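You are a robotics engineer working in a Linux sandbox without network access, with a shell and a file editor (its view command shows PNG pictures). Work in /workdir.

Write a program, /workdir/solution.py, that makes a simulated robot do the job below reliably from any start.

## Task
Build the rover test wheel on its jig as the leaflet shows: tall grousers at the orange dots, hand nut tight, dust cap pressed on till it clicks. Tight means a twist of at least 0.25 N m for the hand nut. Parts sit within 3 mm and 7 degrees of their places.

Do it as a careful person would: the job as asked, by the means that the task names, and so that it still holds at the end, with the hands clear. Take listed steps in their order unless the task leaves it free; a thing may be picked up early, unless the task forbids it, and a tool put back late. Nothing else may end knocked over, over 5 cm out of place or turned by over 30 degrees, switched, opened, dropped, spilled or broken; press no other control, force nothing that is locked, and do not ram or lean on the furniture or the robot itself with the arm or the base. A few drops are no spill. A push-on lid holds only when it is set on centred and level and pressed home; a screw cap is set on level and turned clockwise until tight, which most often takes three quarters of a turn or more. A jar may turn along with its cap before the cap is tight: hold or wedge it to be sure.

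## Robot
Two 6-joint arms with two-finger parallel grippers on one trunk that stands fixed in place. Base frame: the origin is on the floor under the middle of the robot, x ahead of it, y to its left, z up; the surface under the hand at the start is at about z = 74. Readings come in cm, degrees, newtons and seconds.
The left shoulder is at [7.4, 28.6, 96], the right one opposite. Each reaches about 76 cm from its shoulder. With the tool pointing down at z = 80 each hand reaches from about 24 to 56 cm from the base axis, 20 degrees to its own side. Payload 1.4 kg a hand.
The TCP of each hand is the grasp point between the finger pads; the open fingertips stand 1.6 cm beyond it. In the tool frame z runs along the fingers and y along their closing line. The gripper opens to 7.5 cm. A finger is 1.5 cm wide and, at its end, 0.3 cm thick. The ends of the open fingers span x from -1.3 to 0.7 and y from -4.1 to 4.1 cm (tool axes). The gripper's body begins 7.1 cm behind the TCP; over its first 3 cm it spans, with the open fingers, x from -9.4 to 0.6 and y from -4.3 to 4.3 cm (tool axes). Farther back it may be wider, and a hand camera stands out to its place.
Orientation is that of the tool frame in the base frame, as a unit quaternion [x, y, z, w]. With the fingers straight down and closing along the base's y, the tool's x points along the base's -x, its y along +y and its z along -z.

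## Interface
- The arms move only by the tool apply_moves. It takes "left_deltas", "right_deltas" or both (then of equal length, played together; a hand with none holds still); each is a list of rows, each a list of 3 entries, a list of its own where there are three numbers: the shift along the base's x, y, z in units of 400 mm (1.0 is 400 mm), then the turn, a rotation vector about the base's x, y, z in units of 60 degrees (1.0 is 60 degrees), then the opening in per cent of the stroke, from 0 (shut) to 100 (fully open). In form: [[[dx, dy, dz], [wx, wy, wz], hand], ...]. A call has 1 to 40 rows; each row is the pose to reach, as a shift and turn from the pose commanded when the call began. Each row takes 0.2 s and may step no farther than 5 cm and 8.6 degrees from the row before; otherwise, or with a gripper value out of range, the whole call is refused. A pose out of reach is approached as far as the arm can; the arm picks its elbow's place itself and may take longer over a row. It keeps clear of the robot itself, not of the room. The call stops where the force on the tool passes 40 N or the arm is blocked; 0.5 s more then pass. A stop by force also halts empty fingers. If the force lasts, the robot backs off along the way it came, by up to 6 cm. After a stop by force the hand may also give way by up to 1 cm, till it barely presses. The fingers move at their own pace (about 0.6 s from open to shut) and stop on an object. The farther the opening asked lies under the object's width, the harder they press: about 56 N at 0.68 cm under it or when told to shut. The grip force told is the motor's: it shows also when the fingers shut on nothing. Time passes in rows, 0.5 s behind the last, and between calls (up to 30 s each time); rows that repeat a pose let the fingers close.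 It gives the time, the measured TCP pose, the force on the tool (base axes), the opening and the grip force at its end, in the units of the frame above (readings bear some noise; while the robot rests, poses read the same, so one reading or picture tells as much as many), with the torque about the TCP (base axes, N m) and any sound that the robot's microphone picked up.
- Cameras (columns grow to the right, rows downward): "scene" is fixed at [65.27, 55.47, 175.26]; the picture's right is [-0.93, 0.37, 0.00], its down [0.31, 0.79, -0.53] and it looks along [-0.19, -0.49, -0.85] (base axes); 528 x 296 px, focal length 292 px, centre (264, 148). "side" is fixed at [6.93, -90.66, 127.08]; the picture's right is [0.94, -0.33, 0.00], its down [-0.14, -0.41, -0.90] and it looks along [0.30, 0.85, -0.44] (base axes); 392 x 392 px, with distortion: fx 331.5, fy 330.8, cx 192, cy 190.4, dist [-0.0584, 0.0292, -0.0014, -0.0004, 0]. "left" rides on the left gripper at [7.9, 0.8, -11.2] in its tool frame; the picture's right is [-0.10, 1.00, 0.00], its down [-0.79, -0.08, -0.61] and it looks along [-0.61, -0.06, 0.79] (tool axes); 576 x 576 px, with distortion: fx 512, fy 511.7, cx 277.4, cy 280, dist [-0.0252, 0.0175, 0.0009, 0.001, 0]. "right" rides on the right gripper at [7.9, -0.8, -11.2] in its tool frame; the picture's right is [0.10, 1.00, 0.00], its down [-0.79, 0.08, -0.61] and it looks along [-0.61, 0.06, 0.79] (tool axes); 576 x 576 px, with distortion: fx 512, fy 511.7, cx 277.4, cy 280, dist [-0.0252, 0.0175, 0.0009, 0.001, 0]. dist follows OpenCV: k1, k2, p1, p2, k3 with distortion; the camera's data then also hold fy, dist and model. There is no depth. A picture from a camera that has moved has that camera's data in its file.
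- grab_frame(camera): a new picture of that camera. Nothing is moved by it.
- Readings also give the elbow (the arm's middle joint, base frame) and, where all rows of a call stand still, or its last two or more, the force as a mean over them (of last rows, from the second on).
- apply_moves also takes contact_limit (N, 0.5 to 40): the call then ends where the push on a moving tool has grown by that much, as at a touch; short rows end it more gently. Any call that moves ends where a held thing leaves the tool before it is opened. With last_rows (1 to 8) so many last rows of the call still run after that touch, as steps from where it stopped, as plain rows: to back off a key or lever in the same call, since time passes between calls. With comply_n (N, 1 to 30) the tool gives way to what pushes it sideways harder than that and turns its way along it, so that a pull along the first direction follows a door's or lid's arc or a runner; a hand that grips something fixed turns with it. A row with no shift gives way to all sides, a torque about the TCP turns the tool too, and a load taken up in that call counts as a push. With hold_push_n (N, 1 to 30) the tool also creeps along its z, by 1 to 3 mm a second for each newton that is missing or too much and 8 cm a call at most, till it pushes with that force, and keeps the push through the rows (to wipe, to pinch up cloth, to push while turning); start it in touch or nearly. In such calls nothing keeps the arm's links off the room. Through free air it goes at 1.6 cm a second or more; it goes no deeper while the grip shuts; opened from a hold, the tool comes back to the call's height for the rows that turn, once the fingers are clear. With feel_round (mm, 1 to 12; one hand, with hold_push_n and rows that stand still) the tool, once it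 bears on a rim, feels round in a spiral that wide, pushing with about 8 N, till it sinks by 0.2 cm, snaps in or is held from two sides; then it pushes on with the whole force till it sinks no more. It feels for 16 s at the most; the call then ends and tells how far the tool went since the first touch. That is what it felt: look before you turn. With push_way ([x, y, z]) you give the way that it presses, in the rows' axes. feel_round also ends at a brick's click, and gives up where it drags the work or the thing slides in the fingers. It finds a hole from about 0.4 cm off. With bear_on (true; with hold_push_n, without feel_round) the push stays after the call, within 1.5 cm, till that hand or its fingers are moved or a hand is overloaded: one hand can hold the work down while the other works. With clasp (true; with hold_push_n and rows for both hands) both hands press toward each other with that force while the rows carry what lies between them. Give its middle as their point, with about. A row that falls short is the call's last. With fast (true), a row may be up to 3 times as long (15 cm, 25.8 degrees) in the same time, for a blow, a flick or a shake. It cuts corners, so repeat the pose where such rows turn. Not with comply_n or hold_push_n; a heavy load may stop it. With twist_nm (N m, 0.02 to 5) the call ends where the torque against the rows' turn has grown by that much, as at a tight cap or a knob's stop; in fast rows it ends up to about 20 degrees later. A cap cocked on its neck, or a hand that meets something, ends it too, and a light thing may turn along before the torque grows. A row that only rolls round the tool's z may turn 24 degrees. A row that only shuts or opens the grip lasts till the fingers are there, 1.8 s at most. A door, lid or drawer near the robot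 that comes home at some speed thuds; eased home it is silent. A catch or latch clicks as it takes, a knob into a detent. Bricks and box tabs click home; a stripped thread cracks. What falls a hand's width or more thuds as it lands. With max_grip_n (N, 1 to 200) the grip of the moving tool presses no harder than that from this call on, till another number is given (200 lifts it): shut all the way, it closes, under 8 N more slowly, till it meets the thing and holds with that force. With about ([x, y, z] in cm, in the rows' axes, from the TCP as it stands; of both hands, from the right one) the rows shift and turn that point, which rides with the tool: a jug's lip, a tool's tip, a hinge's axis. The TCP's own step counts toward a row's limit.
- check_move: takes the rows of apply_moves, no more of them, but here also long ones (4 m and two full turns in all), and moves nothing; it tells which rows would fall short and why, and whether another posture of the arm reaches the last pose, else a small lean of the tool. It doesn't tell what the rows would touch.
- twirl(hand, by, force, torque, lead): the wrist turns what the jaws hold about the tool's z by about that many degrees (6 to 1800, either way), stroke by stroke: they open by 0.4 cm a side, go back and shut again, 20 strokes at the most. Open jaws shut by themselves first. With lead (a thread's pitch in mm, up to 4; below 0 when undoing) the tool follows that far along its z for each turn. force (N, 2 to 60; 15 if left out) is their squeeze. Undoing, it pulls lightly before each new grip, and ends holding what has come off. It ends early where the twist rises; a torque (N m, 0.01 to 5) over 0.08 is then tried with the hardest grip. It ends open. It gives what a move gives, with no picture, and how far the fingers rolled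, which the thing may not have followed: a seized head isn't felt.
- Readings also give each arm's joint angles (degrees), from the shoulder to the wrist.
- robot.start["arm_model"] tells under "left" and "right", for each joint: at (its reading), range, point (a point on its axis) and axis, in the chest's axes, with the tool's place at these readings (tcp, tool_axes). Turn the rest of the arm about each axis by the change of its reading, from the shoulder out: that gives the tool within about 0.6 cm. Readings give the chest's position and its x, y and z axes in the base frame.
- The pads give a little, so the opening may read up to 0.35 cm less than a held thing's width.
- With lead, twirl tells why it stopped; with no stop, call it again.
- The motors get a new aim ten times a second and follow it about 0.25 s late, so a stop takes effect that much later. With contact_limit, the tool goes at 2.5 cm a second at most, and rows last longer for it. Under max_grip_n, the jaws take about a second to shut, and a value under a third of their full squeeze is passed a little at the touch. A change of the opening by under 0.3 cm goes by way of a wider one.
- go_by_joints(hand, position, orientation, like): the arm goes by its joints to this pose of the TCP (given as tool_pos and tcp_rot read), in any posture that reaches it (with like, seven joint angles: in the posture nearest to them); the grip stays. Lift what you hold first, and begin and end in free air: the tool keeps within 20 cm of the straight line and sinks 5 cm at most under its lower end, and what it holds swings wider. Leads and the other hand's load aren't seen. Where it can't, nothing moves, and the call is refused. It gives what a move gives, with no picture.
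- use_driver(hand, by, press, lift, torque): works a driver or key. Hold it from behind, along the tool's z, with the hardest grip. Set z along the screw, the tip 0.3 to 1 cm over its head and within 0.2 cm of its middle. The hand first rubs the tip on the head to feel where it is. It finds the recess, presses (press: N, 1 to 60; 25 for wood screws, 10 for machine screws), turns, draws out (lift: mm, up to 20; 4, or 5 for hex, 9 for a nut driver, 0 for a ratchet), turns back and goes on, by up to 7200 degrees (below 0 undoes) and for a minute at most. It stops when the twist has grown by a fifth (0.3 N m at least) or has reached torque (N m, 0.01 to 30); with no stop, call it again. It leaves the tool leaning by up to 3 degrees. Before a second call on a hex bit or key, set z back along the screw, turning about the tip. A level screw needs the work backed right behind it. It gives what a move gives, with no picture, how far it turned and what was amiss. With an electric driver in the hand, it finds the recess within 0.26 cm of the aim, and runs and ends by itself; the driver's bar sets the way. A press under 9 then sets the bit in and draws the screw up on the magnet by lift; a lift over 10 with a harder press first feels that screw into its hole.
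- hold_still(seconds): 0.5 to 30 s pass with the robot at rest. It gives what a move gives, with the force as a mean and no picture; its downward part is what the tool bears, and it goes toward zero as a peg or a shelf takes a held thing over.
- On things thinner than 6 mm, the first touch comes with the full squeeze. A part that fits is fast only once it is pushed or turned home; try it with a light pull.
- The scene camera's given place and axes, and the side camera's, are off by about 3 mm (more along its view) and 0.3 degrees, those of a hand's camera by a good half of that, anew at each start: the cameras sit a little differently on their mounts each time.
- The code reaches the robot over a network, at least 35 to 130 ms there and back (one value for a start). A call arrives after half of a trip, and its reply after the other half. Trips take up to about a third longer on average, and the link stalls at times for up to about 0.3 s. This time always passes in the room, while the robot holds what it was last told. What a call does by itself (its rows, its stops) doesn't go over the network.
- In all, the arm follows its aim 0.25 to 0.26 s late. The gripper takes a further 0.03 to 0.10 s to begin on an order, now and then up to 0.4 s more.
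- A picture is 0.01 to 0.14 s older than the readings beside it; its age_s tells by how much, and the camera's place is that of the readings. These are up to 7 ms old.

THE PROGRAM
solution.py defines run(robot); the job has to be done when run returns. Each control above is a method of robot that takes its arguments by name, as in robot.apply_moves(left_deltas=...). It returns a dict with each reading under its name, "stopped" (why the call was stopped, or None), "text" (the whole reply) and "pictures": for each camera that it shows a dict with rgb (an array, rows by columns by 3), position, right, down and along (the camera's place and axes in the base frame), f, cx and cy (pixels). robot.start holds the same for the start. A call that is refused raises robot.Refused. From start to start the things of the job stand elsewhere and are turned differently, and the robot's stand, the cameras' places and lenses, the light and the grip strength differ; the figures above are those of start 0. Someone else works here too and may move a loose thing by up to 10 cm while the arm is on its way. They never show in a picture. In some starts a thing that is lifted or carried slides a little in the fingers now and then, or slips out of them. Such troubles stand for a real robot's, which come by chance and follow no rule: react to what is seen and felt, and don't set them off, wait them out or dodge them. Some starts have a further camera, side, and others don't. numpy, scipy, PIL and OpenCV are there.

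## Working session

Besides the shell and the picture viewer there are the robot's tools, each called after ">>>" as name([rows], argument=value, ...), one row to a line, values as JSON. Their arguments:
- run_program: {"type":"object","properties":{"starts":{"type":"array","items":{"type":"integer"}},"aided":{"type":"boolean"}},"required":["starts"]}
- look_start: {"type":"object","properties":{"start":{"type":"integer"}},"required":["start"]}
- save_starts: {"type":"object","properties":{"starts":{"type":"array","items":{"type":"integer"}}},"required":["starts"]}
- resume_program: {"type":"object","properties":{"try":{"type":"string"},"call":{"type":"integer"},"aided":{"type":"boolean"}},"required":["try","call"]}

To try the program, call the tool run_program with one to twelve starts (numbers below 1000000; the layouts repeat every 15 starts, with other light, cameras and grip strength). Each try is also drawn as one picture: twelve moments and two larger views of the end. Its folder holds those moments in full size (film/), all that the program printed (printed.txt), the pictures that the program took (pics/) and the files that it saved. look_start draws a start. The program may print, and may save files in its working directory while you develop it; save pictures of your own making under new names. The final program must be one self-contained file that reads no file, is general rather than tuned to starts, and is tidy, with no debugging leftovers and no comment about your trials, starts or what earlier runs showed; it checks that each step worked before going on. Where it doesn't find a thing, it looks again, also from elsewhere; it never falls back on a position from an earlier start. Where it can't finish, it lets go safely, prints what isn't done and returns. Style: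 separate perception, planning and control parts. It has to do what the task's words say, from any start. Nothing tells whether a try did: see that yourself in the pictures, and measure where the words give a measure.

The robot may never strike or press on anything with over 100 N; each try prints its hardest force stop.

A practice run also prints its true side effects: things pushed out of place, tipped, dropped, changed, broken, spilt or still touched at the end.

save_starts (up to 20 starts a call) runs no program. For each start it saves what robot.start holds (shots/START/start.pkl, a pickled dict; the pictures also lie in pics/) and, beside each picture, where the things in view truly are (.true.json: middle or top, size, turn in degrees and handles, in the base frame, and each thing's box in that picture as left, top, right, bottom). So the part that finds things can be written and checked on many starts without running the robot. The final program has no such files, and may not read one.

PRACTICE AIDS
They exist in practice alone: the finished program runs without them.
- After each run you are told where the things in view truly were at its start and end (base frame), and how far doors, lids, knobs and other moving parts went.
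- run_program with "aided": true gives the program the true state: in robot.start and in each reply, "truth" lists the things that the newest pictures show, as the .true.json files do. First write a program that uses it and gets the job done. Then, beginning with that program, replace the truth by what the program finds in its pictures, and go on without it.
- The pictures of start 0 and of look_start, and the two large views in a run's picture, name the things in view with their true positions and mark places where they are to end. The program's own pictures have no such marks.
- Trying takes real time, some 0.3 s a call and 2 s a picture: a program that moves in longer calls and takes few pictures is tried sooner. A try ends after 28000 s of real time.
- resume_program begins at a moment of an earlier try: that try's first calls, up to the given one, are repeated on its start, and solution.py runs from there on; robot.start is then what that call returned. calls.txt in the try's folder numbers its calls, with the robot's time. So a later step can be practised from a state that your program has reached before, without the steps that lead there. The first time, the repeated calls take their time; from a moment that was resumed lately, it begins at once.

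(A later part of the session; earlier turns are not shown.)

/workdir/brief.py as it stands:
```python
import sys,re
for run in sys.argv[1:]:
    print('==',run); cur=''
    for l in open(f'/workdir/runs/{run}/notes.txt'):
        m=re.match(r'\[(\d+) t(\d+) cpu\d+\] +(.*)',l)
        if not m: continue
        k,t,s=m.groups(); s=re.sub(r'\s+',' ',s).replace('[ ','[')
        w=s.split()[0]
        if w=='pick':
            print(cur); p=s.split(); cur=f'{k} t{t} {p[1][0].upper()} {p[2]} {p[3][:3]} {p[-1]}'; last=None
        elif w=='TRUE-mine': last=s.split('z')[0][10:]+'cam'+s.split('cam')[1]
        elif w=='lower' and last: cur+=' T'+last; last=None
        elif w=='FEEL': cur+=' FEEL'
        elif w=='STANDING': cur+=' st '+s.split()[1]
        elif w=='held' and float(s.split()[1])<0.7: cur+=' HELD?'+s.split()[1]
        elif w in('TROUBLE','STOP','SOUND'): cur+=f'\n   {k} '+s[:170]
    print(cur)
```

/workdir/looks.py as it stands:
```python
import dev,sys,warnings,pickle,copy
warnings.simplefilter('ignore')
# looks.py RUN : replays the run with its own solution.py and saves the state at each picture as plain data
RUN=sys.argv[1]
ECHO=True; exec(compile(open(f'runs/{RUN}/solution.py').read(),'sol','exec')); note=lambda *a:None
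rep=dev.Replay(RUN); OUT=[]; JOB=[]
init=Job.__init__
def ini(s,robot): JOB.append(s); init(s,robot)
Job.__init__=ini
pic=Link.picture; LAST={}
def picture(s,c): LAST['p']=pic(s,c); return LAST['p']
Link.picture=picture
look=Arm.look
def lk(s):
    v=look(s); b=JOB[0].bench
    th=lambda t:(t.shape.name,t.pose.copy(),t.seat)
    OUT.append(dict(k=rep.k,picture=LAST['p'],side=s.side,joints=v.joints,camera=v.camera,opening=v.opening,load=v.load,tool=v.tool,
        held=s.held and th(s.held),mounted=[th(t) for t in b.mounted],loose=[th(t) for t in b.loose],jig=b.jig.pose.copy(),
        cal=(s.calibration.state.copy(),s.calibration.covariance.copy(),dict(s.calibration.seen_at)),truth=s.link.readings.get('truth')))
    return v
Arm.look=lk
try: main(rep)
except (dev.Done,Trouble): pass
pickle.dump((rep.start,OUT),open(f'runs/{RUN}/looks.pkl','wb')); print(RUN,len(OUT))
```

>>> run_program(starts=[1,3,5,7,8,9], aided=true)

```text
start 1: the program ran to its end; ended at 904 s after 415 calls; force stops 0; side effects: none; picture: runs/015_start1/film.png
truly, at the start (base frame, cm): hub spacer middle [65.1, 22.5, 75.8], turned 98.0 degrees; wheel drum middle [49.8, 50.8, 78.0], turned 166.0 degrees; tall grouser middle [32.8, 19.5, 76.8], turned -86.0 degrees; short grouser middle [36.4, -2.8, 77.8], turned -18.0 degrees; tall grouser middle [39.2, 23.7, 77.8], turned -180.0 degrees; short grouser middle [37.6, -7.9, 77.8], turned 101.0 degrees; tall grouser middle [45.1, 25.8, 77.8], turned -75.0 degrees; short grouser middle [39.7, -12.8, 77.8], turned -180.0 degrees; tall grouser middle [43.8, 33.0, 77.8], turned -116.0 degrees; short grouser middle [31.0, -21.5, 74.5], turned -70.0 degrees; tall grouser middle [34.7, 45.5, 77.8], turned -90.0 degrees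; short grouser middle [40.6, -27.6, 77.8], turned 23.0 degrees; wheel cover middle [53.3, -33.7, 75.8], turned 99.0 degrees; thick washer middle [63.0, -10.3, 76.3], turned -90.0 degrees; hand nut middle [56.1, -14.8, 75.9], turned 18.0 degrees; dust cap middle [51.0, 22.7, 75.8], turned 172.0 degrees
truly, at the end (base frame, cm): hub spacer middle [55.5, 8.3, 79.8], turned 72.0 degrees; wheel drum middle [55.5, 8.2, 80.6], turned 124.0 degrees; tall grouser middle [65.0, 7.9, 80.7], turned -2.0 degrees; short grouser middle [53.0, 16.9, 80.7], turned 106.0 degrees; tall grouser middle [58.8, 17.1, 80.7], turned 70.0 degrees; short grouser middle [46.5, 8.5, 80.7], turned 179.0 degrees; tall grouser middle [47.7, 2.9, 80.7], turned -146.0 degrees; short grouser middle [52.4, -0.2, 80.7], turned -110.0 degrees; tall grouser middle [58.2, -0.8, 80.7], turned -74.0 degrees; short grouser middle [62.7, 2.8, 80.7], turned -38.0 degrees; tall grouser middle [48.1, 14.0, 80.7], turned 142.0 degrees; short grouser middle [63.0, 13.3, 80.7], turned 34.0 degrees; wheel cover middle [55.5, 8.2, 84.4], turned -162.0 degrees; thick washer middle [55.5, 8.3, 85.5], turned -75.0 degrees; hand nut middle [55.5, 8.2, 86.7], turned -36.0 degrees; dust cap middle [55.5, 8.2, 88.7], turned 151.0 degrees
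The wheel is built: the hand nut bore 0.46 N m and the dust cap clicked.

start 3: the program ran to its end; ended at 621 s after 298 calls; force stops 0; side effects: none; picture: runs/015_start3/film.png
truly, at the start (base frame, cm): hub spacer middle [30.5, -3.4, 75.8], turned -103.0 degrees; wheel drum middle [42.0, 36.3, 78.0], turned 2.0 degrees; tall grouser middle [27.9, 5.2, 77.8], turned -136.0 degrees; short grouser middle [20.7, -18.0, 74.5], turned -89.0 degrees; tall grouser middle [32.8, 11.9, 77.8], turned 62.0 degrees; short grouser middle [20.7, -28.9, 74.5], turned -44.0 degrees; tall grouser middle [26.7, 13.7, 77.8], turned -29.0 degrees; short grouser middle [24.5, -32.0, 77.8], turned -69.0 degrees; tall grouser middle [35.1, 19.8, 77.8], turned 39.0 degrees; short grouser middle [22.5, -36.7, 76.8], turned 45.0 degrees; tall grouser middle [26.5, 27.5, 77.8], turned 57.0 degrees; short grouser middle [29.2, -42.6, 77.8], turned 176.0 degrees; wheel cover middle [44.7, -40.7, 75.8], turned 169.0 degrees; thick washer middle [53.0, -25.3, 76.3], turned -90.0 degrees; hand nut middle [37.1, -24.0, 75.9], turned 164.0 degrees; dust cap middle [39.9, 14.5, 75.8], turned 24.0 degrees
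truly, at the end (base frame, cm): hub spacer middle [45.4, -6.8, 79.8], turned -117.0 degrees; wheel drum middle [45.5, -6.8, 80.6], turned -19.0 degrees; tall grouser middle [37.7, -12.2, 80.7], turned -145.0 degrees; short grouser middle [42.9, 1.8, 80.8], turned 109.0 degrees; tall grouser middle [55.0, -7.0, 80.8], turned -1.0 degrees; short grouser middle [20.7, -28.9, 74.5], turned -44.0 degrees; tall grouser middle [48.3, -15.9, 80.7], turned -73.0 degrees; short grouser middle [42.6, -15.3, 80.7], turned -109.0 degrees; tall grouser middle [48.6, 2.2, 80.7], turned 71.0 degrees; short grouser middle [36.5, -6.6, 80.7], turned 179.0 degrees; tall grouser middle [37.9, -1.1, 80.7], turned 143.0 degrees; short grouser middle [52.7, -12.2, 80.7], turned -38.0 degrees; wheel cover middle [44.7, -40.7, 75.8], turned 169.0 degrees; thick washer middle [53.0, -25.3, 76.3], turned -90.0 degrees; hand nut middle [37.1, -24.0, 75.9], turned 164.0 degrees; dust cap middle [39.9, 14.5, 75.8], turned 24.0 degrees
Stopped: the short grouser does not get to its place.
Not done: 1 x short grouser not fitted; 1 x wheel cover not fitted; 1 x washer not fitted; 1 x hand nut not fitted; 1 x dust cap not fitted; the hand nut is not tight.

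start 5: the program ran to its end; ended at 370 s after 159 calls; force stops 0; side effects: none; picture: runs/015_start5/film.png
truly, at the start (base frame, cm): hub spacer middle [29.7, 35.5, 75.8], turned -125.0 degrees; wheel drum middle [50.1, 39.4, 78.0], turned 10.0 degrees; tall grouser middle [34.1, 1.4, 77.8], turned -105.0 degrees; short grouser middle [33.9, -6.7, 77.8], turned 44.0 degrees; tall grouser middle [33.4, 14.7, 77.8], turned -125.0 degrees; short grouser middle [38.1, -16.6, 77.8], turned 113.0 degrees; tall grouser middle [25.4, 21.5, 75.5], turned 151.0 degrees; short grouser middle [32.3, -20.3, 77.8], turned 171.0 degrees; tall grouser middle [38.8, 20.7, 77.8], turned 155.0 degrees; short grouser middle [32.1, -25.8, 77.8], turned -139.0 degrees; tall grouser middle [30.6, 26.5, 77.8], turned -168.0 degrees; short grouser middle [32.3, -38.5, 77.8], turned -34.0 degrees; wheel cover middle [49.9, -38.1, 75.8], turned -54.0 degrees; thick washer middle [58.0, -20.3, 76.3], turned -90.0 degrees; hand nut middle [48.8, -17.6, 75.9], turned 24.0 degrees; dust cap middle [40.9, 16.3, 75.8], turned 15.0 degrees
truly, at the end (base frame, cm): hub spacer middle [50.5, -1.8, 79.8], turned 146.0 degrees; wheel drum middle [50.5, -1.8, 80.6], turned -17.0 degrees; tall grouser middle [53.5, -10.8, 80.7], turned -71.0 degrees; short grouser middle [33.9, -6.7, 77.8], turned 44.0 degrees; tall grouser middle [42.9, -7.4, 80.7], turned -142.0 degrees; short grouser middle [38.1, -16.6, 77.8], turned 113.0 degrees; tall grouser middle [25.4, 21.5, 75.5], turned 151.0 degrees; short grouser middle [32.3, -20.3, 77.8], turned 171.0 degrees; tall grouser middle [53.4, 7.3, 80.7], turned 72.0 degrees; short grouser middle [32.1, -25.8, 77.8],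 turned -139.0 degrees; tall grouser middle [42.8, 3.7, 80.7], turned 144.0 degrees; short grouser middle [32.3, -38.5, 77.8], turned -34.0 degrees; wheel cover middle [49.9, -38.1, 75.8], turned -54.0 degrees; thick washer middle [58.0, -20.3, 76.3], turned -90.0 degrees; hand nut middle [48.8, -17.6, 75.9], turned 24.0 degrees; dust cap middle [40.9, 16.3, 75.8], turned 15.0 degrees
Stopped: no grip brings a tall grouser to its place.
Not done: 1 x tall grouser not fitted; 5 x short grouser not fitted; 1 x wheel cover not fitted; 1 x washer not fitted; 1 x hand nut not fitted; 1 x dust cap not fitted; the hand nut is not tight.

start 7: the program ran to its end; ended at 485 s after 215 calls; force stops 0; side effects: none; picture: runs/015_start7/film.png
truly, at the start (base frame, cm): hub spacer middle [57.2, 24.4, 75.8], turned 74.0 degrees; wheel drum middle [52.0, 42.7, 78.0], turned -90.0 degrees; tall grouser middle [44.7, 21.3, 77.8], turned -128.0 degrees; short grouser middle [26.2, 1.8, 74.5], turned 49.0 degrees; tall grouser middle [31.9, 24.6, 77.8], turned -1.0 degrees; short grouser middle [32.9, -3.9, 77.8], turned 129.0 degrees; tall grouser middle [39.9, 29.1, 77.8], turned 121.0 degrees; short grouser middle [38.9, -17.3, 77.8], turned -73.0 degrees; tall grouser middle [29.7, 33.5, 77.8], turned -60.0 degrees; short grouser middle [31.4, -21.3, 77.8], turned -16.0 degrees; tall grouser middle [36.4, 43.3, 77.8], turned -24.0 degrees; short grouser middle [38.6, -28.0, 77.8], turned 14.0 degrees; wheel cover middle [53.3, -29.6, 75.8], turned -75.0 degrees; thick washer middle [58.0, -10.3, 76.3], turned -90.0 degrees; hand nut middle [46.4, -11.9, 75.9], turned -24.0 degrees; dust cap middle [48.9, 26.4, 75.8], turned 177.0 degrees
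truly, at the end (base frame, cm): hub spacer middle [50.5, 8.3, 79.8], turned 73.0 degrees; wheel drum middle [50.5, 8.2, 80.6], turned -162.0 degrees; tall grouser middle [42.9, 13.8, 80.7], turned 144.0 degrees; short grouser middle [26.2, 1.8, 74.5], turned 49.0 degrees; tall grouser middle [55.9, -5.8, 75.5], turned -144.0 degrees; short grouser middle [32.9, -3.9, 77.8], turned 129.0 degrees; tall grouser middle [53.4, 17.2, 80.7], turned 72.0 degrees; short grouser middle [38.9, -17.3, 77.8], turned -73.0 degrees; tall grouser middle [42.9, 2.6, 80.7], turned -144.0 degrees; short grouser middle [31.4, -21.3, 77.8], turned -16.0 degrees; tall grouser middle [60.0, 8.3, 80.8], turned 0.0 degrees; short grouser middle [38.6, -28.0, 77.8], turned 14.0 degrees; wheel cover middle [53.3, -29.6, 75.8], turned -75.0 degrees; thick washer middle [58.0, -10.3, 76.3], turned -90.0 degrees; hand nut middle [46.4, -11.9, 75.9], turned -24.0 degrees; dust cap middle [48.9, 26.4, 75.8], turned 177.0 degrees
Stopped: the tall grouser does not get to its place.
Not done: 1 x tall grouser not fitted; 5 x short grouser not fitted; 1 x wheel cover not fitted; 1 x washer not fitted; 1 x hand nut not fitted; 1 x dust cap not fitted; the hand nut is not tight.

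start 8: the program ran to its end; ended at 1009 s after 474 calls; force stops 0; side effects: none; picture: runs/015_start8/film.png
truly, at the start (base frame, cm): hub spacer middle [40.3, 12.5, 75.8], turned 145.0 degrees; wheel drum middle [43.0, 34.8, 78.0], turned 175.0 degrees; tall grouser middle [20.9, 3.8, 74.5], turned 93.0 degrees; short grouser middle [29.7, -7.3, 77.8], turned 152.0 degrees; tall grouser middle [25.7, 11.6, 77.8], turned -18.0 degrees; short grouser middle [30.9, -15.2, 77.8], turned 149.0 degrees; tall grouser middle [35.1, 21.7, 77.8], turned -89.0 degrees; short grouser middle [22.6, -24.2, 76.8], turned -167.0 degrees; tall grouser middle [22.7, 26.7, 76.8], turned 70.0 degrees; short grouser middle [29.7, -28.3, 77.8], turned -180.0 degrees; tall grouser middle [24.9, 35.0, 77.8], turned 85.0 degrees; short grouser middle [22.3, -30.5, 76.8], turned 89.0 degrees; wheel cover middle [39.5, -42.6, 75.8], turned -15.0 degrees; thick washer middle [53.0, -20.3, 76.3], turned -90.0 degrees; hand nut middle [38.2, -22.1, 75.9], turned 138.0 degrees; dust cap middle [42.8, 20.6, 75.8], turned -38.0 degrees
truly, at the end (base frame, cm): hub spacer middle [45.4, -1.7, 79.8], turned 144.0 degrees; wheel drum middle [45.5, -1.7, 80.6], turned 125.0 degrees; tall grouser middle [55.0, -1.9, 80.7], turned -1.0 degrees; short grouser middle [42.8, 6.9, 80.7], turned 107.0 degrees; tall grouser middle [48.4, -10.8, 80.7], turned -73.0 degrees; short grouser middle [36.5, -1.7, 80.7], turned 179.0 degrees; tall grouser middle [37.8, -7.2, 80.7], turned -145.0 degrees; short grouser middle [52.7, -7.1, 80.7], turned -38.0 degrees; tall grouser middle [37.9, 3.9, 80.7], turned 143.0 degrees; short grouser middle [42.7, -10.3, 80.7], turned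 -109.0 degrees; tall grouser middle [48.5, 7.2, 80.7], turned 71.0 degrees; short grouser middle [52.9, 3.5, 80.7], turned 35.0 degrees; wheel cover middle [45.5, -1.8, 84.4], turned 53.0 degrees; thick washer middle [45.4, -1.7, 85.5], turned -49.0 degrees; hand nut middle [45.5, -1.8, 86.7], turned 106.0 degrees; dust cap middle [45.5, -1.8, 88.7], turned -68.0 degrees
The wheel is built: the hand nut bore 0.58 N m and the dust cap clicked.

start 9: the program ran to its end; ended at 1217 s after 520 calls; force stops 0; side effects: none; picture: runs/015_start9/film.png
truly, at the start (base frame, cm): hub spacer middle [57.1, 26.5, 75.8], turned 109.0 degrees; wheel drum middle [51.8, 46.3, 78.0], turned -19.0 degrees; tall grouser middle [36.5, 12.3, 77.8], turned 96.0 degrees; short grouser middle [29.4, -3.5, 77.8], turned -7.0 degrees; tall grouser middle [40.8, 20.2, 77.8], turned -168.0 degrees; short grouser middle [40.8, -8.7, 77.8], turned -82.0 degrees; tall grouser middle [39.9, 24.1, 77.8], turned 128.0 degrees; short grouser middle [30.8, -10.7, 77.8], turned 81.0 degrees; tall grouser middle [32.7, 32.0, 77.8], turned 162.0 degrees; short grouser middle [25.3, -17.2, 74.5], turned -72.0 degrees; tall grouser middle [37.6, 37.7, 77.8], turned 18.0 degrees; short grouser middle [39.7, -16.8, 77.8], turned 127.0 degrees; wheel cover middle [54.2, -30.8, 75.8], turned -91.0 degrees; thick washer middle [58.0, -10.3, 76.3], turned -90.0 degrees; hand nut middle [51.5, -13.1, 75.9], turned -171.0 degrees; dust cap middle [46.3, 28.4, 75.8], turned -85.0 degrees
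truly, at the end (base frame, cm): hub spacer middle [50.4, 8.2, 79.8], turned 30.0 degrees; wheel drum middle [55.1, 44.0, 78.0], turned -40.0 degrees; tall grouser middle [36.5, 12.3, 77.8], turned 96.0 degrees; short grouser middle [29.4, -3.5, 77.8], turned -7.0 degrees; tall grouser middle [40.8, 20.2, 77.8], turned -168.0 degrees; short grouser middle [40.8, -8.7, 77.8], turned -82.0 degrees; tall grouser middle [39.9, 24.1, 77.8], turned 128.0 degrees; short grouser middle [30.8, -10.7, 77.8], turned 81.0 degrees; tall grouser middle [32.6, 32.0, 77.8], turned 162.0 degrees; short grouser middle [25.3, -17.2, 74.5], turned -72.0 degrees; tall grouser middle [37.6, 37.7, 77.8], turned 18.0 degrees; short grouser middle [39.7, -16.8, 77.8], turned 127.0 degrees; wheel cover middle [54.2, -30.8, 75.8], turned -91.0 degrees; thick washer middle [58.0, -10.3, 76.3], turned -90.0 degrees; hand nut middle [51.5, -13.1, 75.9], turned -171.0 degrees; dust cap middle [46.3, 28.4, 75.8], turned -85.0 degrees
Stopped: the wheel drum does not get to its place.
Not done: 1 x wheel drum not fitted; 5 x tall grouser not fitted; 5 x short grouser not fitted; 1 x wheel cover not fitted; 1 x washer not fitted; 1 x hand nut not fitted; 1 x dust cap not fitted; the hand nut is not tight.
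```

```bash
cd /workdir; (for s in 9 5; do python looks.py 015_start$s; done; ) > /tmp/l1.txt 2>&1 & (cd /workdir; for s in 7 3; do python looks.py 015_start$s; done) > /tmp/l2.txt 2>&1 & cd /workdir; python brief.py 015_start9 015_start7 | sed 's/ cam \[[^]]*\]//g; s/the commanded pose.*//' | cut -c1-150; wait
```

```text
== 015_start9

54 t169 L hub spa seat HELD?0.67 T[-0.86 0.02 -0.29] FEEL FEEL T[-0.88 -0.14 -0.27] FEEL FEEL T[-0.85 -0.18 -0.28] FEEL FEEL
   81 TROUBLE the hub spacer does not go in
90 t252 L hub spa seat T[-1.07 0.06 -0.27] FEEL FEEL T[-1.06 0.11 -0.27] FEEL FEEL T[-1.01 0.12 -0.19] FEEL FEEL
   119 TROUBLE the hub spacer does not go in
128 t335 L hub spa seat T[-0.56 -0.33 -0.53] FEEL FEEL T[-0.63 -0.29 -0.46] FEEL FEEL T[-0.6 -0.28 -0.46] FEEL FEEL
   155 TROUBLE the hub spacer does not go in
164 t418 L hub spa seat T[-0.56 0.06 -0.36] FEEL FEEL T[-0.58 0.02 -0.34] FEEL FEEL T[-0.53 0.1 -0.33] FEEL FEEL
   193 TROUBLE the hub spacer does not go in
202 t504 L hub spa seat HELD?0.43 HELD?0.41 HELD?0.41 T[0.22 -0.09 -0.17] st 0.26
220 t534 L wheel dru seat T[0.44 -0.04 -0.2 ] FEEL FEEL T[0.46 -0.02 0.01] FEEL FEEL T[0.41 -0.03 -0.01] FEEL FEEL
   260 TROUBLE the wheel drum does not go in
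269 t639 L wheel dru seat T[0.85 -0.6 -0.14] FEEL FEEL T[0.86 -0.6 -0.14] FEEL FEEL T[0.78 -0.6 -0.13] FEEL FEEL
   304 TROUBLE the wheel drum does not go in
313 t734 L wheel dru seat T[1.1 0.02 0.05] FEEL FEEL T[1.13 -0. 0.08] FEEL FEEL T[1.13 0.04 0.08] FEEL FEEL
   343 TROUBLE the wheel drum does not go in
352 t830 L wheel dru seat HELD?0.65 HELD?0.64 T[1.08 -0.95 0.09] FEEL FEEL HELD?0.64 HELD?0.64 T[1.1 -0.99 0.13] FEEL FEEL HELD?0.64 HELD?0.64 T[1.06 
   387 TROUBLE the wheel drum does not go in HELD?0.66
396 t933 L wheel dru seat
   401 STOP stopped in row 9 (left hand): the held thing left the tool; 
   401 TROUBLE the left arm was stopped: stopped in row 9 (left hand): the held thing left the tool; 
407 t954 L wheel dru seat T[-1.06 0.64 -0.28] FEEL FEEL T[-1.01 0.66 -0.32] FEEL FEEL T[-1.09 0.58 -0.35] FEEL FEEL
   440 TROUBLE the wheel drum does not go in
449 t1053 L wheel dru seat HELD?0.10
   454 STOP stopped in row 1 (left hand): the held thing left the tool; 
   454 TROUBLE the left arm was stopped: stopped in row 1 (left hand): the held thing left the tool; 
460 t1072 L wheel dru seat
   466 TROUBLE a pose is out of the left arm's reach
475 t1107 L wheel dru seat T[1.39 -0.34 -0.45] FEEL FEEL T[1.37 -0.32 -0.48] FEEL FEEL T[1.42 -0.39 -0.54] FEEL FEEL
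   511 TROUBLE the wheel drum does not go in
== 015_start7

36 t100 L hub spa seat T[-0.1 0.03 0.01] st -0.02
50 t125 L wheel dru seat T[-0.09 0.03 -0.03] st 0.00
65 t151 L tall gro seat T[-0. 0.01 0.04] st -0.01
80 t176 L tall gro seat T[0.01 -0.04 -0.08] st 0.10
97 t210 R tall gro seat
   97 TROUBLE a pose is out of the right arm's reach
102 t224 L tall gro seat T[-0.03 0. -0.07] st -0.04
119 t258 R tall gro seat T[1.78 -1.37 0.32] st None
   141 TROUBLE the tall grouser has fallen off
146 t310 L tall gro seat
148 t314 L tall gro seat T[-0.04 -0.06 -0. ] st -0.01
   162 TROUBLE the tall grouser is not where it was
   168 TROUBLE the tall grouser is not where it was
   174 TROUBLE the tall grouser is not where it was
   180 TROUBLE the tall grouser is not where it was
   186 TROUBLE the tall grouser is not where it was
   192 TROUBLE the tall grouser is not where it was
   198 TROUBLE the tall grouser is not where it was
   204 TROUBLE the tall grouser is not where it was
   210 TROUBLE the tall grouser is not where it was
```

```bash
cd /workdir && ls && wc -l src/*.py && ls runs | tail -12
```

```text
bias.py
brief.py
cal.py
calls.py
cmp.py
dev.py
devtail.py
drumT.pkl
dry.py
dry2.py
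ed.py
err_006_start0.pkl
err_006_start2.pkl
held.py
kin0.py
lags.py
lib0.py
looks.py
loose.py
n.pkl
old
pics
regress.py
runs
shots
show.py
snap.py
solution.py
src
start0
tile.py
v
   163 src/a_geometry.py
   122 src/b_robot.py
   243 src/c_parts.py
   326 src/d_vision.py
   429 src/e_bench.py
   440 src/f_planning.py
   205 src/g_control.py
   558 src/h_task.py
  2486 total
012_start6
013_start6
014_start0
014_start1
014_start2
014_start4
015_start1
015_start3
015_start5
015_start7
015_start8
015_start9
```

```bash
cd /workdir && cat src/a_geometry.py src/b_robot.py src/c_parts.py
```

```text
"""Builds the rover test wheel on its jig.

The parts of this file: geometry, models, perception, planning, control and the task.
Lengths are in cm and angles in degrees; poses are 4x4 matrices in the base frame.
"""
import contextlib
import itertools
import math
import re

import cv2
import numpy as np
from scipy.optimize import linear_sum_assignment
from scipy.spatial import ConvexHull
from scipy.spatial.transform import Rotation


class Trouble(Exception):
    """A step did not work out."""


# ======================================================================================
# Geometry
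# ======================================================================================

X, Y, Z = 0, 1, 2
RAD = math.pi / 180
inv = np.linalg.inv
norm = np.linalg.norm


def shift(x=0.0, y=0.0, z=0.0):
    pose = np.eye(4)
    pose[:3, 3] = x, y, z
    return pose


def turn(axis, angle):
    """The turn about a coordinate axis; an array of angles gives an array of poses."""
    angle = np.asarray(angle, float) * RAD
    pose = np.tile(np.eye(4), angle.shape + (1, 1))
    i, j = (axis + 1) % 3, (axis + 2) % 3
    pose[..., i, i] = pose[..., j, j] = np.cos(angle)
    pose[..., j, i] = np.sin(angle)
    pose[..., i, j] = -np.sin(angle)
    return pose


def pose_from(rotation, position):
    pose = shift(*position)
    pose[:3, :3] = rotation
    return pose


def nudge(vector):
    """The pose of a shift and a rotation vector."""
    return pose_from(Rotation.from_rotvec(vector[3:], degrees=True).as_matrix(), vector[:3])


def offset(pose):
    """The shift and the rotation vector of a pose."""
    return np.r_[pose[:3, 3], Rotation.from_matrix(pose[:3, :3]).as_rotvec(degrees=True)]


def transform(pose, points):
    return np.asarray(points) @ np.swapaxes(pose[..., :3, :3], -1, -2) + pose[..., None, :3, 3]


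def skew(v):
    return np.array([[0, -v[2], v[1]], [v[2], 0, -v[0]], [-v[1], v[0], 0]])


def adjoint(pose):
    """Carries a nudge in the pose's own frame over to its parent's frame."""
    rotation = pose[:3, :3]
    return np.block([[rotation, skew(pose[:3, 3]) @ rotation * RAD], [np.zeros((3, 3)), rotation]])


def unit(vectors):
    return vectors / np.maximum(norm(vectors, axis=-1, keepdims=True), 1e-9)


def wrap(angle, period=360.0):
    return (angle + period / 2) % period - period / 2


def yaw_of(pose):
    return math.degrees(math.atan2(pose[1, 0], pose[0, 0]))


def tilt_of(pose):
    return math.degrees(math.acos(np.clip(pose[2, 2], -1, 1)))


def distance(a, b):
    return float(norm(a[:3, 3] - b[:3, 3]))


def blend(a, b, share):
    """The pose that lies the given share of the way from a to b."""
    return a @ nudge(share * offset(inv(a) @ b))


class Convex:
    """A convex solid, given by its corners."""

    def __init__(self, corners):
        self.corners = np.array(corners, float)
        self.planes = np.unique(ConvexHull(self.corners).equations.round(4), axis=0)

    def distance(self, points):
        return (points @ self.planes[:, :3].T + self.planes[:, 3]).max(-1)

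    def hides(self, points, eye, margin):
        """Which points lie behind or in the solid, grown by the margin, as seen from the eye."""
        height = points @ self.planes[:, :3].T + self.planes[:, 3] - margin
        rate = (eye - points) @ self.planes[:, :3].T
        crossing = -height / np.where(np.abs(rate) < 1e-9, 1e-9, rate)
        enters = np.where(rate < 0, crossing, 0).max(1)
        leaves = np.where(rate >= 0, crossing, 1).min(1)
        return np.maximum(enters, 0) < np.minimum(leaves, 1)

    def moved(self, pose):
        return Convex(transform(pose, self.corners))


def box(xs, ys, zs):
    return Convex(list(itertools.product(xs, ys, zs)))


def polygon(radius, z, count):
    """The corners of a regular polygon, one of whose sides faces along x."""
    angles = (np.arange(count) + 0.5) * 2 * math.pi / count
    return np.c_[radius * np.cos(angles), radius * np.sin(angles), np.full(count, z)]


def prism(levels, count=24):
    """A solid through regular polygons, each given as (radius, z)."""
    return Convex(np.vstack([polygon(radius, z, count) for radius, z in levels]))


def line(a, b, count):
    """Points along an edge, each with the edge's direction."""
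    a, b = np.array(a, float), np.array(b, float)
    shares = (np.arange(count) + 1) / (count + 1)
    return np.c_[a + shares[:, None] * (b - a), np.tile(unit(b - a), (count, 1))]


def arc(radius, z, count, start=0.0, end=360.0):
    """Points along an arc about the z axis, each with the arc's direction."""
    angles = (start + (end - start) * (np.arange(count) + 0.5) / count) * RAD
    way = np.sign(end - start)
    cos, sin = np.cos(angles), np.sin(angles)
    return np.c_[radius * cos, radius * sin, np.full(count, z), -way * sin, way * cos, 0 * angles]


def moved_edge(pose, edge):
    return np.c_[transform(pose, edge[:, :3]), edge[:, 3:6] @ pose[:3, :3].T]


def around(count, *edges):
    """The edges, repeated evenly round the z axis."""
    return np.vstack([moved_edge(turn(Z, 360 * k / count), np.vstack(edges)) for k in range(count)])


# ======================================================================================
# Models: the robot
# ======================================================================================

SIDES = {"left": 1, "right": -1}
STROKE = 7.5
DOWN = turn(Y, 180)


class Kinematics:
    """An arm's chain. Its joints: swing, shoulder, elbow, wrist pitch, wrist yaw and roll."""

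    AXES = (Z, Y, Y, Y, Z, X)
    LINKS = (shift(), shift(x=2.0), shift(z=26.4), shift(24.5, 0, 6.0), shift(x=7.4), shift())
    TOOL = shift(16.6, 0, -4.4) @ turn(Y, 90)
    LOW = np.array([-148, -88, -88, -88, -88, -118.0])
    HIGH = np.array([148, 118, 85, 88, 88, 118.0])
    STRETCHED = -90 + math.degrees(math.atan2(6.0, 24.5))

    def __init__(self, side, readings):
        chest = Rotation.from_matrix(np.transpose(readings["chest axes"])).as_matrix()
        self.base = pose_from(chest, readings["chest position"]) @ shift(6, 30 * SIDES[side], 0)

    def frames(self, joints):
        """The frames of the six joints and of the tool."""
        pose, frames = self.base, []
        for k, (link, axis) in enumerate(zip(self.LINKS, self.AXES)):
            pose = pose @ link @ turn(axis, joints[..., k])
            frames.append(pose)
        return frames + [pose @ self.TOOL]

    def forward(self, joints):
        return self.frames(joints)[-1]

    def inverse(self, tool):
        """The joints for tool poses, with the elbow up; NaN where the arm is too short."""
        wrist = inv(self.base) @ tool @ inv(self.TOOL)
        swing = np.arctan2(wrist[..., 1, 3], wrist[..., 0, 3]) / RAD
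        wrist = turn(Z, -swing) @ wrist
        pitch = np.arctan2(-wrist[..., 2, 0], wrist[..., 0, 0]) / RAD
        yaw = np.arcsin(np.clip(wrist[..., 1, 0], -1, 1)) / RAD
        roll = np.arctan2(-wrist[..., 1, 2], wrist[..., 1, 1]) / RAD
        ahead = wrist[..., 0, 3] - self.LINKS[1][0, 3] - self.LINKS[4][0, 3] * np.cos(pitch * RAD)
        above = wrist[..., 2, 3] + self.LINKS[4][0, 3] * np.sin(pitch * RAD)
        upper, fore = norm(self.LINKS[2][:3, 3]), norm(self.LINKS[3][:3, 3])
        cos = (ahead ** 2 + above ** 2 - upper ** 2 - fore ** 2) / (2 * upper * fore)
        bend = np.arccos(np.where(np.abs(cos) <= 1, cos, np.nan))
        shoulder = (np.arctan2(ahead, above) - np.arctan2(fore * np.sin(bend), upper + fore * cos)) / RAD
        elbow = bend / RAD + self.STRETCHED
        return np.stack([swing, shoulder, elbow, wrap(pitch - shoulder - elbow), yaw, roll], -1)

    def slack(self, joints):
        """How far the joints are from their limits and from a stretched arm."""
        low = np.maximum(self.LOW, [-180, -180, self.STRETCHED + 12, -180, -180, -180])
        return np.nan_to_num(np.minimum(joints - low, self.HIGH - joints).min(-1), nan=-90.0)

    def jacobian(self, joints):
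        """The tool's nudge, in its own frame, for a degree of each joint."""
        *frames, tool = self.frames(joints)
        return np.transpose([adjoint(inv(tool) @ f)[:, 3 + axis] for f, axis in zip(frames, self.AXES)])

    def torques(self, joints, point, force):
        """The torque (N m) on each joint of a force (N) that acts at a point of the tool frame."""
        *frames, tool = self.frames(joints)
        return moments(frames, tool @ shift(*point), force)

    def gravity(self, joints, load):
        """The torque on each joint of the arm's weight and of a load, given as its place and weight."""
        *frames, tool = self.frames(joints)
        weights = ((frames[2], 14.7, 1), (frames[3], 6.9, 2), (frames[4], 4.4, 3),
                   (tool @ shift(-4.0, 0, -11), 9.8, 5), (tool @ shift(*load[0]), load[1], 5))
        return sum(moments(frames, place, (0, 0, -weight)) * (np.arange(6) <= last) for place, weight, last in weights)


def moments(frames, place, force):
    return np.stack([(np.cross((place - frame)[..., :3, 3], force) * frame[..., :3, axis]).sum(-1)
                     for frame, axis in zip(frames, Kinematics.AXES)], -1) / 100


# A finger, level by level from its tip: tool z, tool x of its slanted edge, thickness.
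FINGER = ((1.6, -0.55, 0.25), (0.0, -1.9, 0.45), (-1.3, -3.0, 0.65), (-3.6, -5.1, 1.55),
          (-5.3, -9.2, 2.2), (-7.0, -9.4, 2.2))
FINGER_FRONT = 0.65
PAD = np.array([-0.15, 0.0, 0.85])


def finger_solids(sign):
    """The finger on one side, with its pad in the plane y = 0."""
    rings = [[(x, sign * y, z) for x in (back, FINGER_FRONT) for y in (0, thickness)]
             for z, back, thickness in FINGER]
    return [Convex(a + b) for a, b in zip(rings, rings[1:])]


def balls(a, b, radius):
    """A row of spheres (x, y, z, radius) from a to b."""
    count = 1 + math.ceil(norm(np.subtract(b, a)) / max(1.3 * radius, 0.5))
    return np.c_[np.linspace(a, b, count), np.full(count, radius)]


def finger_balls():
    levels = np.array(FINGER)[::-1]
    rows = []
    for z in (1.45, 0.9, 0.3, -0.4, -1.3, -2.3, -3.4, -4.7, -6.1):
        back, thickness = (np.interp(z, levels[:, 0], levels[:, k]) for k in (1, 2))
        radius = thickness / 2
        rows.append(balls((back + radius, radius, z), (FINGER_FRONT - radius, radius, z), radius))
    return np.vstack(rows)


FINGER_SOLIDS = {sign: finger_solids(sign) for sign in (1, -1)}
FINGER_BALLS = finger_balls()
BODY_BALLS = np.vstack([balls((x, -3, -8.4), (x, 3, -8.4), 1.5) for x in (-8, -5.6, -3.2, -0.8)]
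                       + [balls((-4.4, 0, -11), (-4.4, 0, -19), 3.1), balls((0, 0, -12.4), (7, 0, -12), 1.0),
                          balls((8.7, -0.8, -11.8), (8.7, 0.8, -11.8), 1.8)])
LINK_BALLS = {1: balls((0, 0, 0), (0, 0, 26.4), 4.2), 2: balls((0, 0, 6), (24.5, 0, 6), 3.6),
              3: np.vstack([balls((7.4, 0, 4), (7.4, 0, 7.5), 3.3), balls((0, 0, 0), (2, 0, 4), 3.4)])}


HAND_BALLS = np.vstack([FINGER_BALLS, FINGER_BALLS * (1, -1, 1, 1), BODY_BALLS])
HAND_SLIDES = np.repeat([0.5, -0.5, 0.0], [len(FINGER_BALLS), len(FINGER_BALLS), len(BODY_BALLS)])


# ======================================================================================
# Models: the parts
# ======================================================================================

TABLE_Z, MAT_Z = 74.0, 75.0


class Shape:
    """What a kind of part looks like and how much room it takes.

    Each edge is a pair: the picture feature that is higher on the edge's left, and points
    along the edge. A small part is also known by its outline, in its colour if it has one.
    """

    def __init__(self, name, solids, edges=(), outline=None, period=0.0, lying=(), weight=0.0, bore=None):
        self.name, self.solids, self.edges = name, solids, list(edges)
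        self.outline, self.colour = outline, None if outline == "any" else outline
        self.period, self.weight, self.bore = period, weight, bore
        self.corners = np.vstack([solid.corners for solid in solids])
        self.low, self.high = self.corners.min(0), self.corners.max(0)
        self.middle = (self.low + self.high) / 2
        self.radius = norm(self.corners - self.middle, axis=1).max()
        if period == 360:
            self.symmetries = turn(X, [0, 180])
        else:
            self.symmetries = turn(Z, np.arange(0, 360, period or 15))
        self.stances = [shift(z=-transform(pose, self.corners)[:, 2].min()) @ pose
                        for pose in (np.eye(4), *lying)]

    def stance_of(self, pose):
        """The number of the stance that is nearest to the pose."""
        ups = (pose @ self.symmetries)[:, 2, :3]
        return int(np.argmax([(ups @ stance[2, :3]).max() for stance in self.stances]))

    def turned_like(self, pose, like):
        """Of the poses in which the part looks as it does at this one, the nearest to another."""
        if not self.period:
            return pose @ turn(Z, yaw_of(inv(pose) @ like))
        return max(pose @ self.symmetries, key=lambda twin: np.trace(like[:3, :3].T @ twin[:3, :3]))

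    def distance(self, points):
        return np.min([solid.distance(points) for solid in self.solids], axis=0)

    def hides(self, points, eye, margin):
        return np.any([solid.hides(points, eye, margin) for solid in self.solids], axis=0)


def pentagon_edges(apothem, z, count):
    half = apothem * math.tan(36 * RAD)
    return around(5, line((apothem, -half, z), (apothem, half, z), count))


def pentagon(apothem, z):
    return apothem / math.cos(36 * RAD), z


def hole(edge):
    return edge * (1, 1, 1, -1, -1, -1)


def hoop(inner, outer, low, high, count):
    sector = Convex([(r * math.cos(a), r * math.sin(a), z) for r in (inner, outer)
                     for a in (0, 2 * math.pi / count) for z in (low, high)])
    return [sector.moved(turn(Z, 360 * k / count)) for k in range(count)]


def spokes(half_width, low, high, first):
    spoke = box((2.0, 7.7), (-half_width, half_width), (low, high))
    return [spoke.moved(turn(Z, first + 72 * k)) for k in range(5)]


def spoke_edges(half_width, z, first):
    sides = np.vstack([line((2.7, -half_width, z), (6.9, -half_width, z), 9),
                       line((6.9, half_width, z), (2.7, half_width, z), 9)])
    return around(5, moved_edge(turn(Z, first), sides))


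DISC_TOP, COLLAR_TOP, SHAFT_TOP, STUD_TOP = 1.2, 4.0, 9.96, 13.8
DRUM_HEIGHT, DRUM_HUB = 6.0, 3.0
GROUSER_HALF, HEAD_THICKNESS, HEAD_WIDTH, BLADE_WIDTH = 2.775, 0.35, 1.4, 0.4


def jig_shape():
    rim, apothem, shoulder = 8.0, 1.39, SHAFT_TOP - 0.39
    corner = pentagon(apothem, 0)[0] * np.array([math.cos(36 * RAD), math.sin(36 * RAD)])
    solids = [prism([(rim, 0), (rim, DISC_TOP)], 48), prism([(2.5, DISC_TOP), (2.5, COLLAR_TOP)]),
              prism([pentagon(apothem, COLLAR_TOP), pentagon(apothem, shoulder), pentagon(1.23, SHAFT_TOP)], 5),
              prism([(0.5, SHAFT_TOP), (0.5, STUD_TOP)], 12)]
    edges = [("any", arc(rim, DISC_TOP, 90)),
             ("bright", around(5, moved_edge(shift(x=6.2), arc(0.495, DISC_TOP + 0.24, 10)))),
             ("bright", arc(2.5, COLLAR_TOP, 40)),
             ("any", around(5, line((*corner, COLLAR_TOP), (*corner, shoulder), 8))),
             ("any", pentagon_edges(1.23, SHAFT_TOP, 5)), ("any", arc(0.4, STUD_TOP, 10))]
    return Shape("jig", solids, edges, period=72)


def holders_shape():
    """The row of slotted blocks on the mat, in the jig's frame."""
    near, far, half, z = -16.6, -14.4, 1.1, 1.37
    side = [(far, half), (near, half), (near, 0.3), (-15.3, 0.3), (-15.3, 0.8), (-14.7, 0.8)]
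    top = side + [(x, -y) for x, y in side[::-1]]
    foot = [((far, half), (near, half)), ((near, half), (near, 0.3))]
    foot += [((a[0], -a[1]), (b[0], -b[1])) for a, b in foot]
    edge = np.vstack([line((*a, level), (*b, level), round(2.4 * math.dist(a, b)))
                      for level, pairs in ((z, zip(top, top[1:] + top[:1])), (0, foot)) for a, b in pairs])
    places = [shift(y=sign * (10 + 5.5 * k)) for sign in (1, -1) for k in range(5)]
    return Shape("holders", [box((near, far), (-half, half), (0, z)).moved(place) for place in places],
                 [("any", np.vstack([moved_edge(place, edge) for place in places]))])


def drum_shape():
    outer, inner, z = 8.73, 7.6, DRUM_HEIGHT
    slot = [(outer, -0.25), (8.4, -0.25), (8.4, -0.75), (7.9, -0.75), (7.9, 0.75), (8.4, 0.75), (8.4, 0.25),
            (outer, 0.25)]
    slot_edges = [line((*a, z), (*b, z), n) for a, b, n in zip(slot, slot[1:], (1, 2, 2, 6, 2, 2, 1))]
    necks = [line((outer, -0.25, 0.6), (outer, -0.25, z), 5), line((outer, 0.25, z), (outer, 0.25, 0.6), 5)]
    solids = (hoop(inner + 0.1, outer, 0, z, 20) + spokes(0.7, z - 1, z, 0)
              + [prism([(2.48, z - DRUM_HUB), (2.48, z)])])
    edges = [("bright", around(10, *slot_edges, arc(outer, z, 10, 4, 32))), ("bright", spoke_edges(0.7, z, 0)),
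             ("bright", around(5, arc(2.48, z, 3, 25, 47), line((-inner, -1, z), (-inner, 1, z), 5))),
             ("bright", hole(pentagon_edges(1.43, z, 5))), ("any", around(10, *necks)),
             ("warm", around(5, moved_edge(shift(x=6.8), arc(0.51, z, 12))))]
    return Shape("wheel drum", solids, edges, period=72, weight=0.43)


def cover_shape():
    solids = hoop(7.55, 9.0, 0, 0.4, 20) + spokes(0.58, 0, 0.4, 36) + [prism([(2.38, 0), (2.38, 1.6)])]
    edges = [("any", arc(9.0, 0.4, 100)), ("any", around(5, arc(7.5, 0.4, 12, 26, -26))),
             ("any", spoke_edges(0.58, 0.4, 36)), ("any", arc(2.38, 1.6, 30)),
             ("any", hole(pentagon_edges(1.435, 1.6, 5)))]
    return Shape("wheel cover", solids, edges, period=72, weight=0.07)


def grouser_shape(name, length, colour):
    """A T-section: the back of its head is the plane x = 0, and its blade points along x."""
    def bar(back, front, width):
        ends = ((GROUSER_HALF, 0.1), (GROUSER_HALF - 0.16, 0.0))
        return Convex([(x, y * (width / 2 - cut), sign * z) for z, cut in ends for sign in (1, -1)
                       for x in (back + cut, front - cut) for y in (1, -1)])

    lean = math.degrees(math.atan2((HEAD_WIDTH - BLADE_WIDTH) / 2, length - HEAD_THICKNESS))
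    solids = [bar(0, HEAD_THICKNESS, HEAD_WIDTH), bar(0.1, length, BLADE_WIDTH)]
    return Shape(name, solids, outline=colour, period=360, weight=0.01,
                 lying=(turn(Y, -90), turn(Y, lean) @ turn(X, 90)))


def ring_shape(name, outline, radius, bore, height, chamfer, weight, boss=0.0):
    """A turned part with chamfered rims. Up to the height of its boss it is only half as wide."""
    solids = [prism([(radius - chamfer, boss), (radius, boss + chamfer),
                     (radius, height - chamfer), (radius - chamfer, height)], 40)]
    solids += [prism([(radius / 2, 0), (radius / 2, boss)], 12)] if boss else []
    edges = [("any", arc(radius - chamfer, height, round(24 * radius)))]
    edges += [("bright", hole(arc(bore, height, round(16 + 12 * bore))))] if bore else []
    return Shape(name, solids, edges, outline, weight=weight, bore=polygon(bore, height, 24) if bore else None)


def cap_shape():
    """A short tube under a shallow dome."""
    radius, eaves = 0.98, 1.4
    solids = [prism([(radius - 0.03, 0), (radius, 0.03), (radius, eaves), (0.75, 1.57), (0.4, 1.7)], 40)]
    return Shape("dust cap", solids, [("any", arc(radius, eaves, 30))], "yellow", weight=0.005)


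JIG, HOLDERS, DRUM, COVER = jig_shape(), holders_shape(), drum_shape(), cover_shape()
TALL = grouser_shape("tall grouser", 3.0, "orange")
SHORT = grouser_shape("short grouser", 2.1, "blue")
SPACER = ring_shape("hub spacer", "yellow", 2.47, 1.815, 1.6, 0.03, 0.05)
WASHER = ring_shape("washer", "any", 1.9, 0.68, 0.6, 0.045, 0.03)
NUT = ring_shape("hand nut", "red", 1.97, 0.53, 1.9, 0.035, 0.03, boss=0.55)
CAP = cap_shape()
GROUSERS = (TALL, SHORT)
WASHER_POST = 1.0

# Heights of the parts' feet over the jig's foot when the wheel is built.
SPACER_Z = COLLAR_TOP
DRUM_Z = SPACER_Z + SPACER.high[Z] + DRUM_HUB - DRUM_HEIGHT
COVER_Z = DRUM_Z + DRUM_HEIGHT
WASHER_Z = COVER_Z + COVER.high[Z]
NUT_Z = WASHER_Z + WASHER.high[Z]
CAP_Z = STUD_TOP - 0.9
THREAD_LENGTH, THREAD_PITCH = 0.85, 0.15
# A part that is measured to stand less than this over its seat is home.
SEATED = 0.35


def fingertips_shape():
    """The ends of the open fingers, in the tool frame, with the edges that the hand's camera sees."""
    y = STROKE / 2
    outline = [(0.7, y + 0.66, -1.25), (0.7, y + 0.24, 1.5), (0.55, y + 0.22, 1.66), (0.55, y + 0.02, 1.66),
               (-0.5, y, 1.66), (-1.85, y, 0.06), (-2.95, y, -1.25)]
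    edge = np.vstack([line(a, b, n) for a, b, n in zip(outline, outline[1:], (20, 0, 5, 8, 10, 8))])
    edges = [("dark", edge), ("dark", hole(edge * (1, -1, 1, 1, -1, 1)))]
    return Shape("fingertips", [box((-1, 0), (-1, 1), (-6, -5))], edges)


FINGERTIPS = fingertips_shape()
FINGERS = {sign: Shape("finger", solids) for sign, solids in FINGER_SOLIDS.items()}


class Seat:
    """A part's place in the jig's frame, and the way there from above.

    Over that place, `entry` is the height at which the part meets its guide, `clear` the height at
    which it may move sideways, and `drops` are the heights at which it may be let go. `play` is how
    far off it may be aimed.
    """

    def __init__(self, shape, pose, entry, clear, drops, play):
        self.shape, self.pose, self.play = shape, pose, play
        self.entry, self.clear, self.drops = entry, clear, drops


def axle_seat(shape, foot, entry, drops):
    return Seat(shape, shift(z=foot), entry - foot, STUD_TOP + 0.7 - foot, drops, 0.08 if entry == STUD_TOP else 0.2)


def slot_seat(shape, angle):
    pose = turn(Z, angle) @ shift(7.975, 0, DRUM_Z + 0.4 + GROUSER_HALF)
    return Seat(shape, pose, DRUM_HEIGHT - 0.4, DRUM_HEIGHT + 0.3, (2.4,), 0.08)


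# The leaflet's steps. The drum's orange dots are on its spokes, which lie at multiples of 72 degrees.
STEPS = {SPACER: [axle_seat(SPACER, SPACER_Z, SHAFT_TOP, (0.1, 1.0, 2.0, 3.0))],
         DRUM: [axle_seat(DRUM, DRUM_Z, SHAFT_TOP + DRUM_HUB - DRUM_HEIGHT, (0.0,))],
         TALL: [slot_seat(TALL, 72 * k) for k in range(5)],
         SHORT: [slot_seat(SHORT, 72 * k + 36) for k in range(5)],
         COVER: [axle_seat(COVER, COVER_Z, SHAFT_TOP, (0.0,))],
         WASHER: [axle_seat(WASHER, WASHER_Z, STUD_TOP, (0.8,))],
         NUT: [axle_seat(NUT, NUT_Z, STUD_TOP, (THREAD_LENGTH + 0.2,))],
         CAP: [axle_seat(CAP, CAP_Z, STUD_TOP, (0.2,))]}


class Thing:
    """A part at a pose. Once it is on the jig, `seat` is its place in the jig's frame."""

    def __init__(self, shape, pose, seat=None):
        self.shape, self.pose, self.seat = shape, pose, seat

    @property
    def middle(self):
        return transform(self.pose, [self.shape.middle])[0]
```

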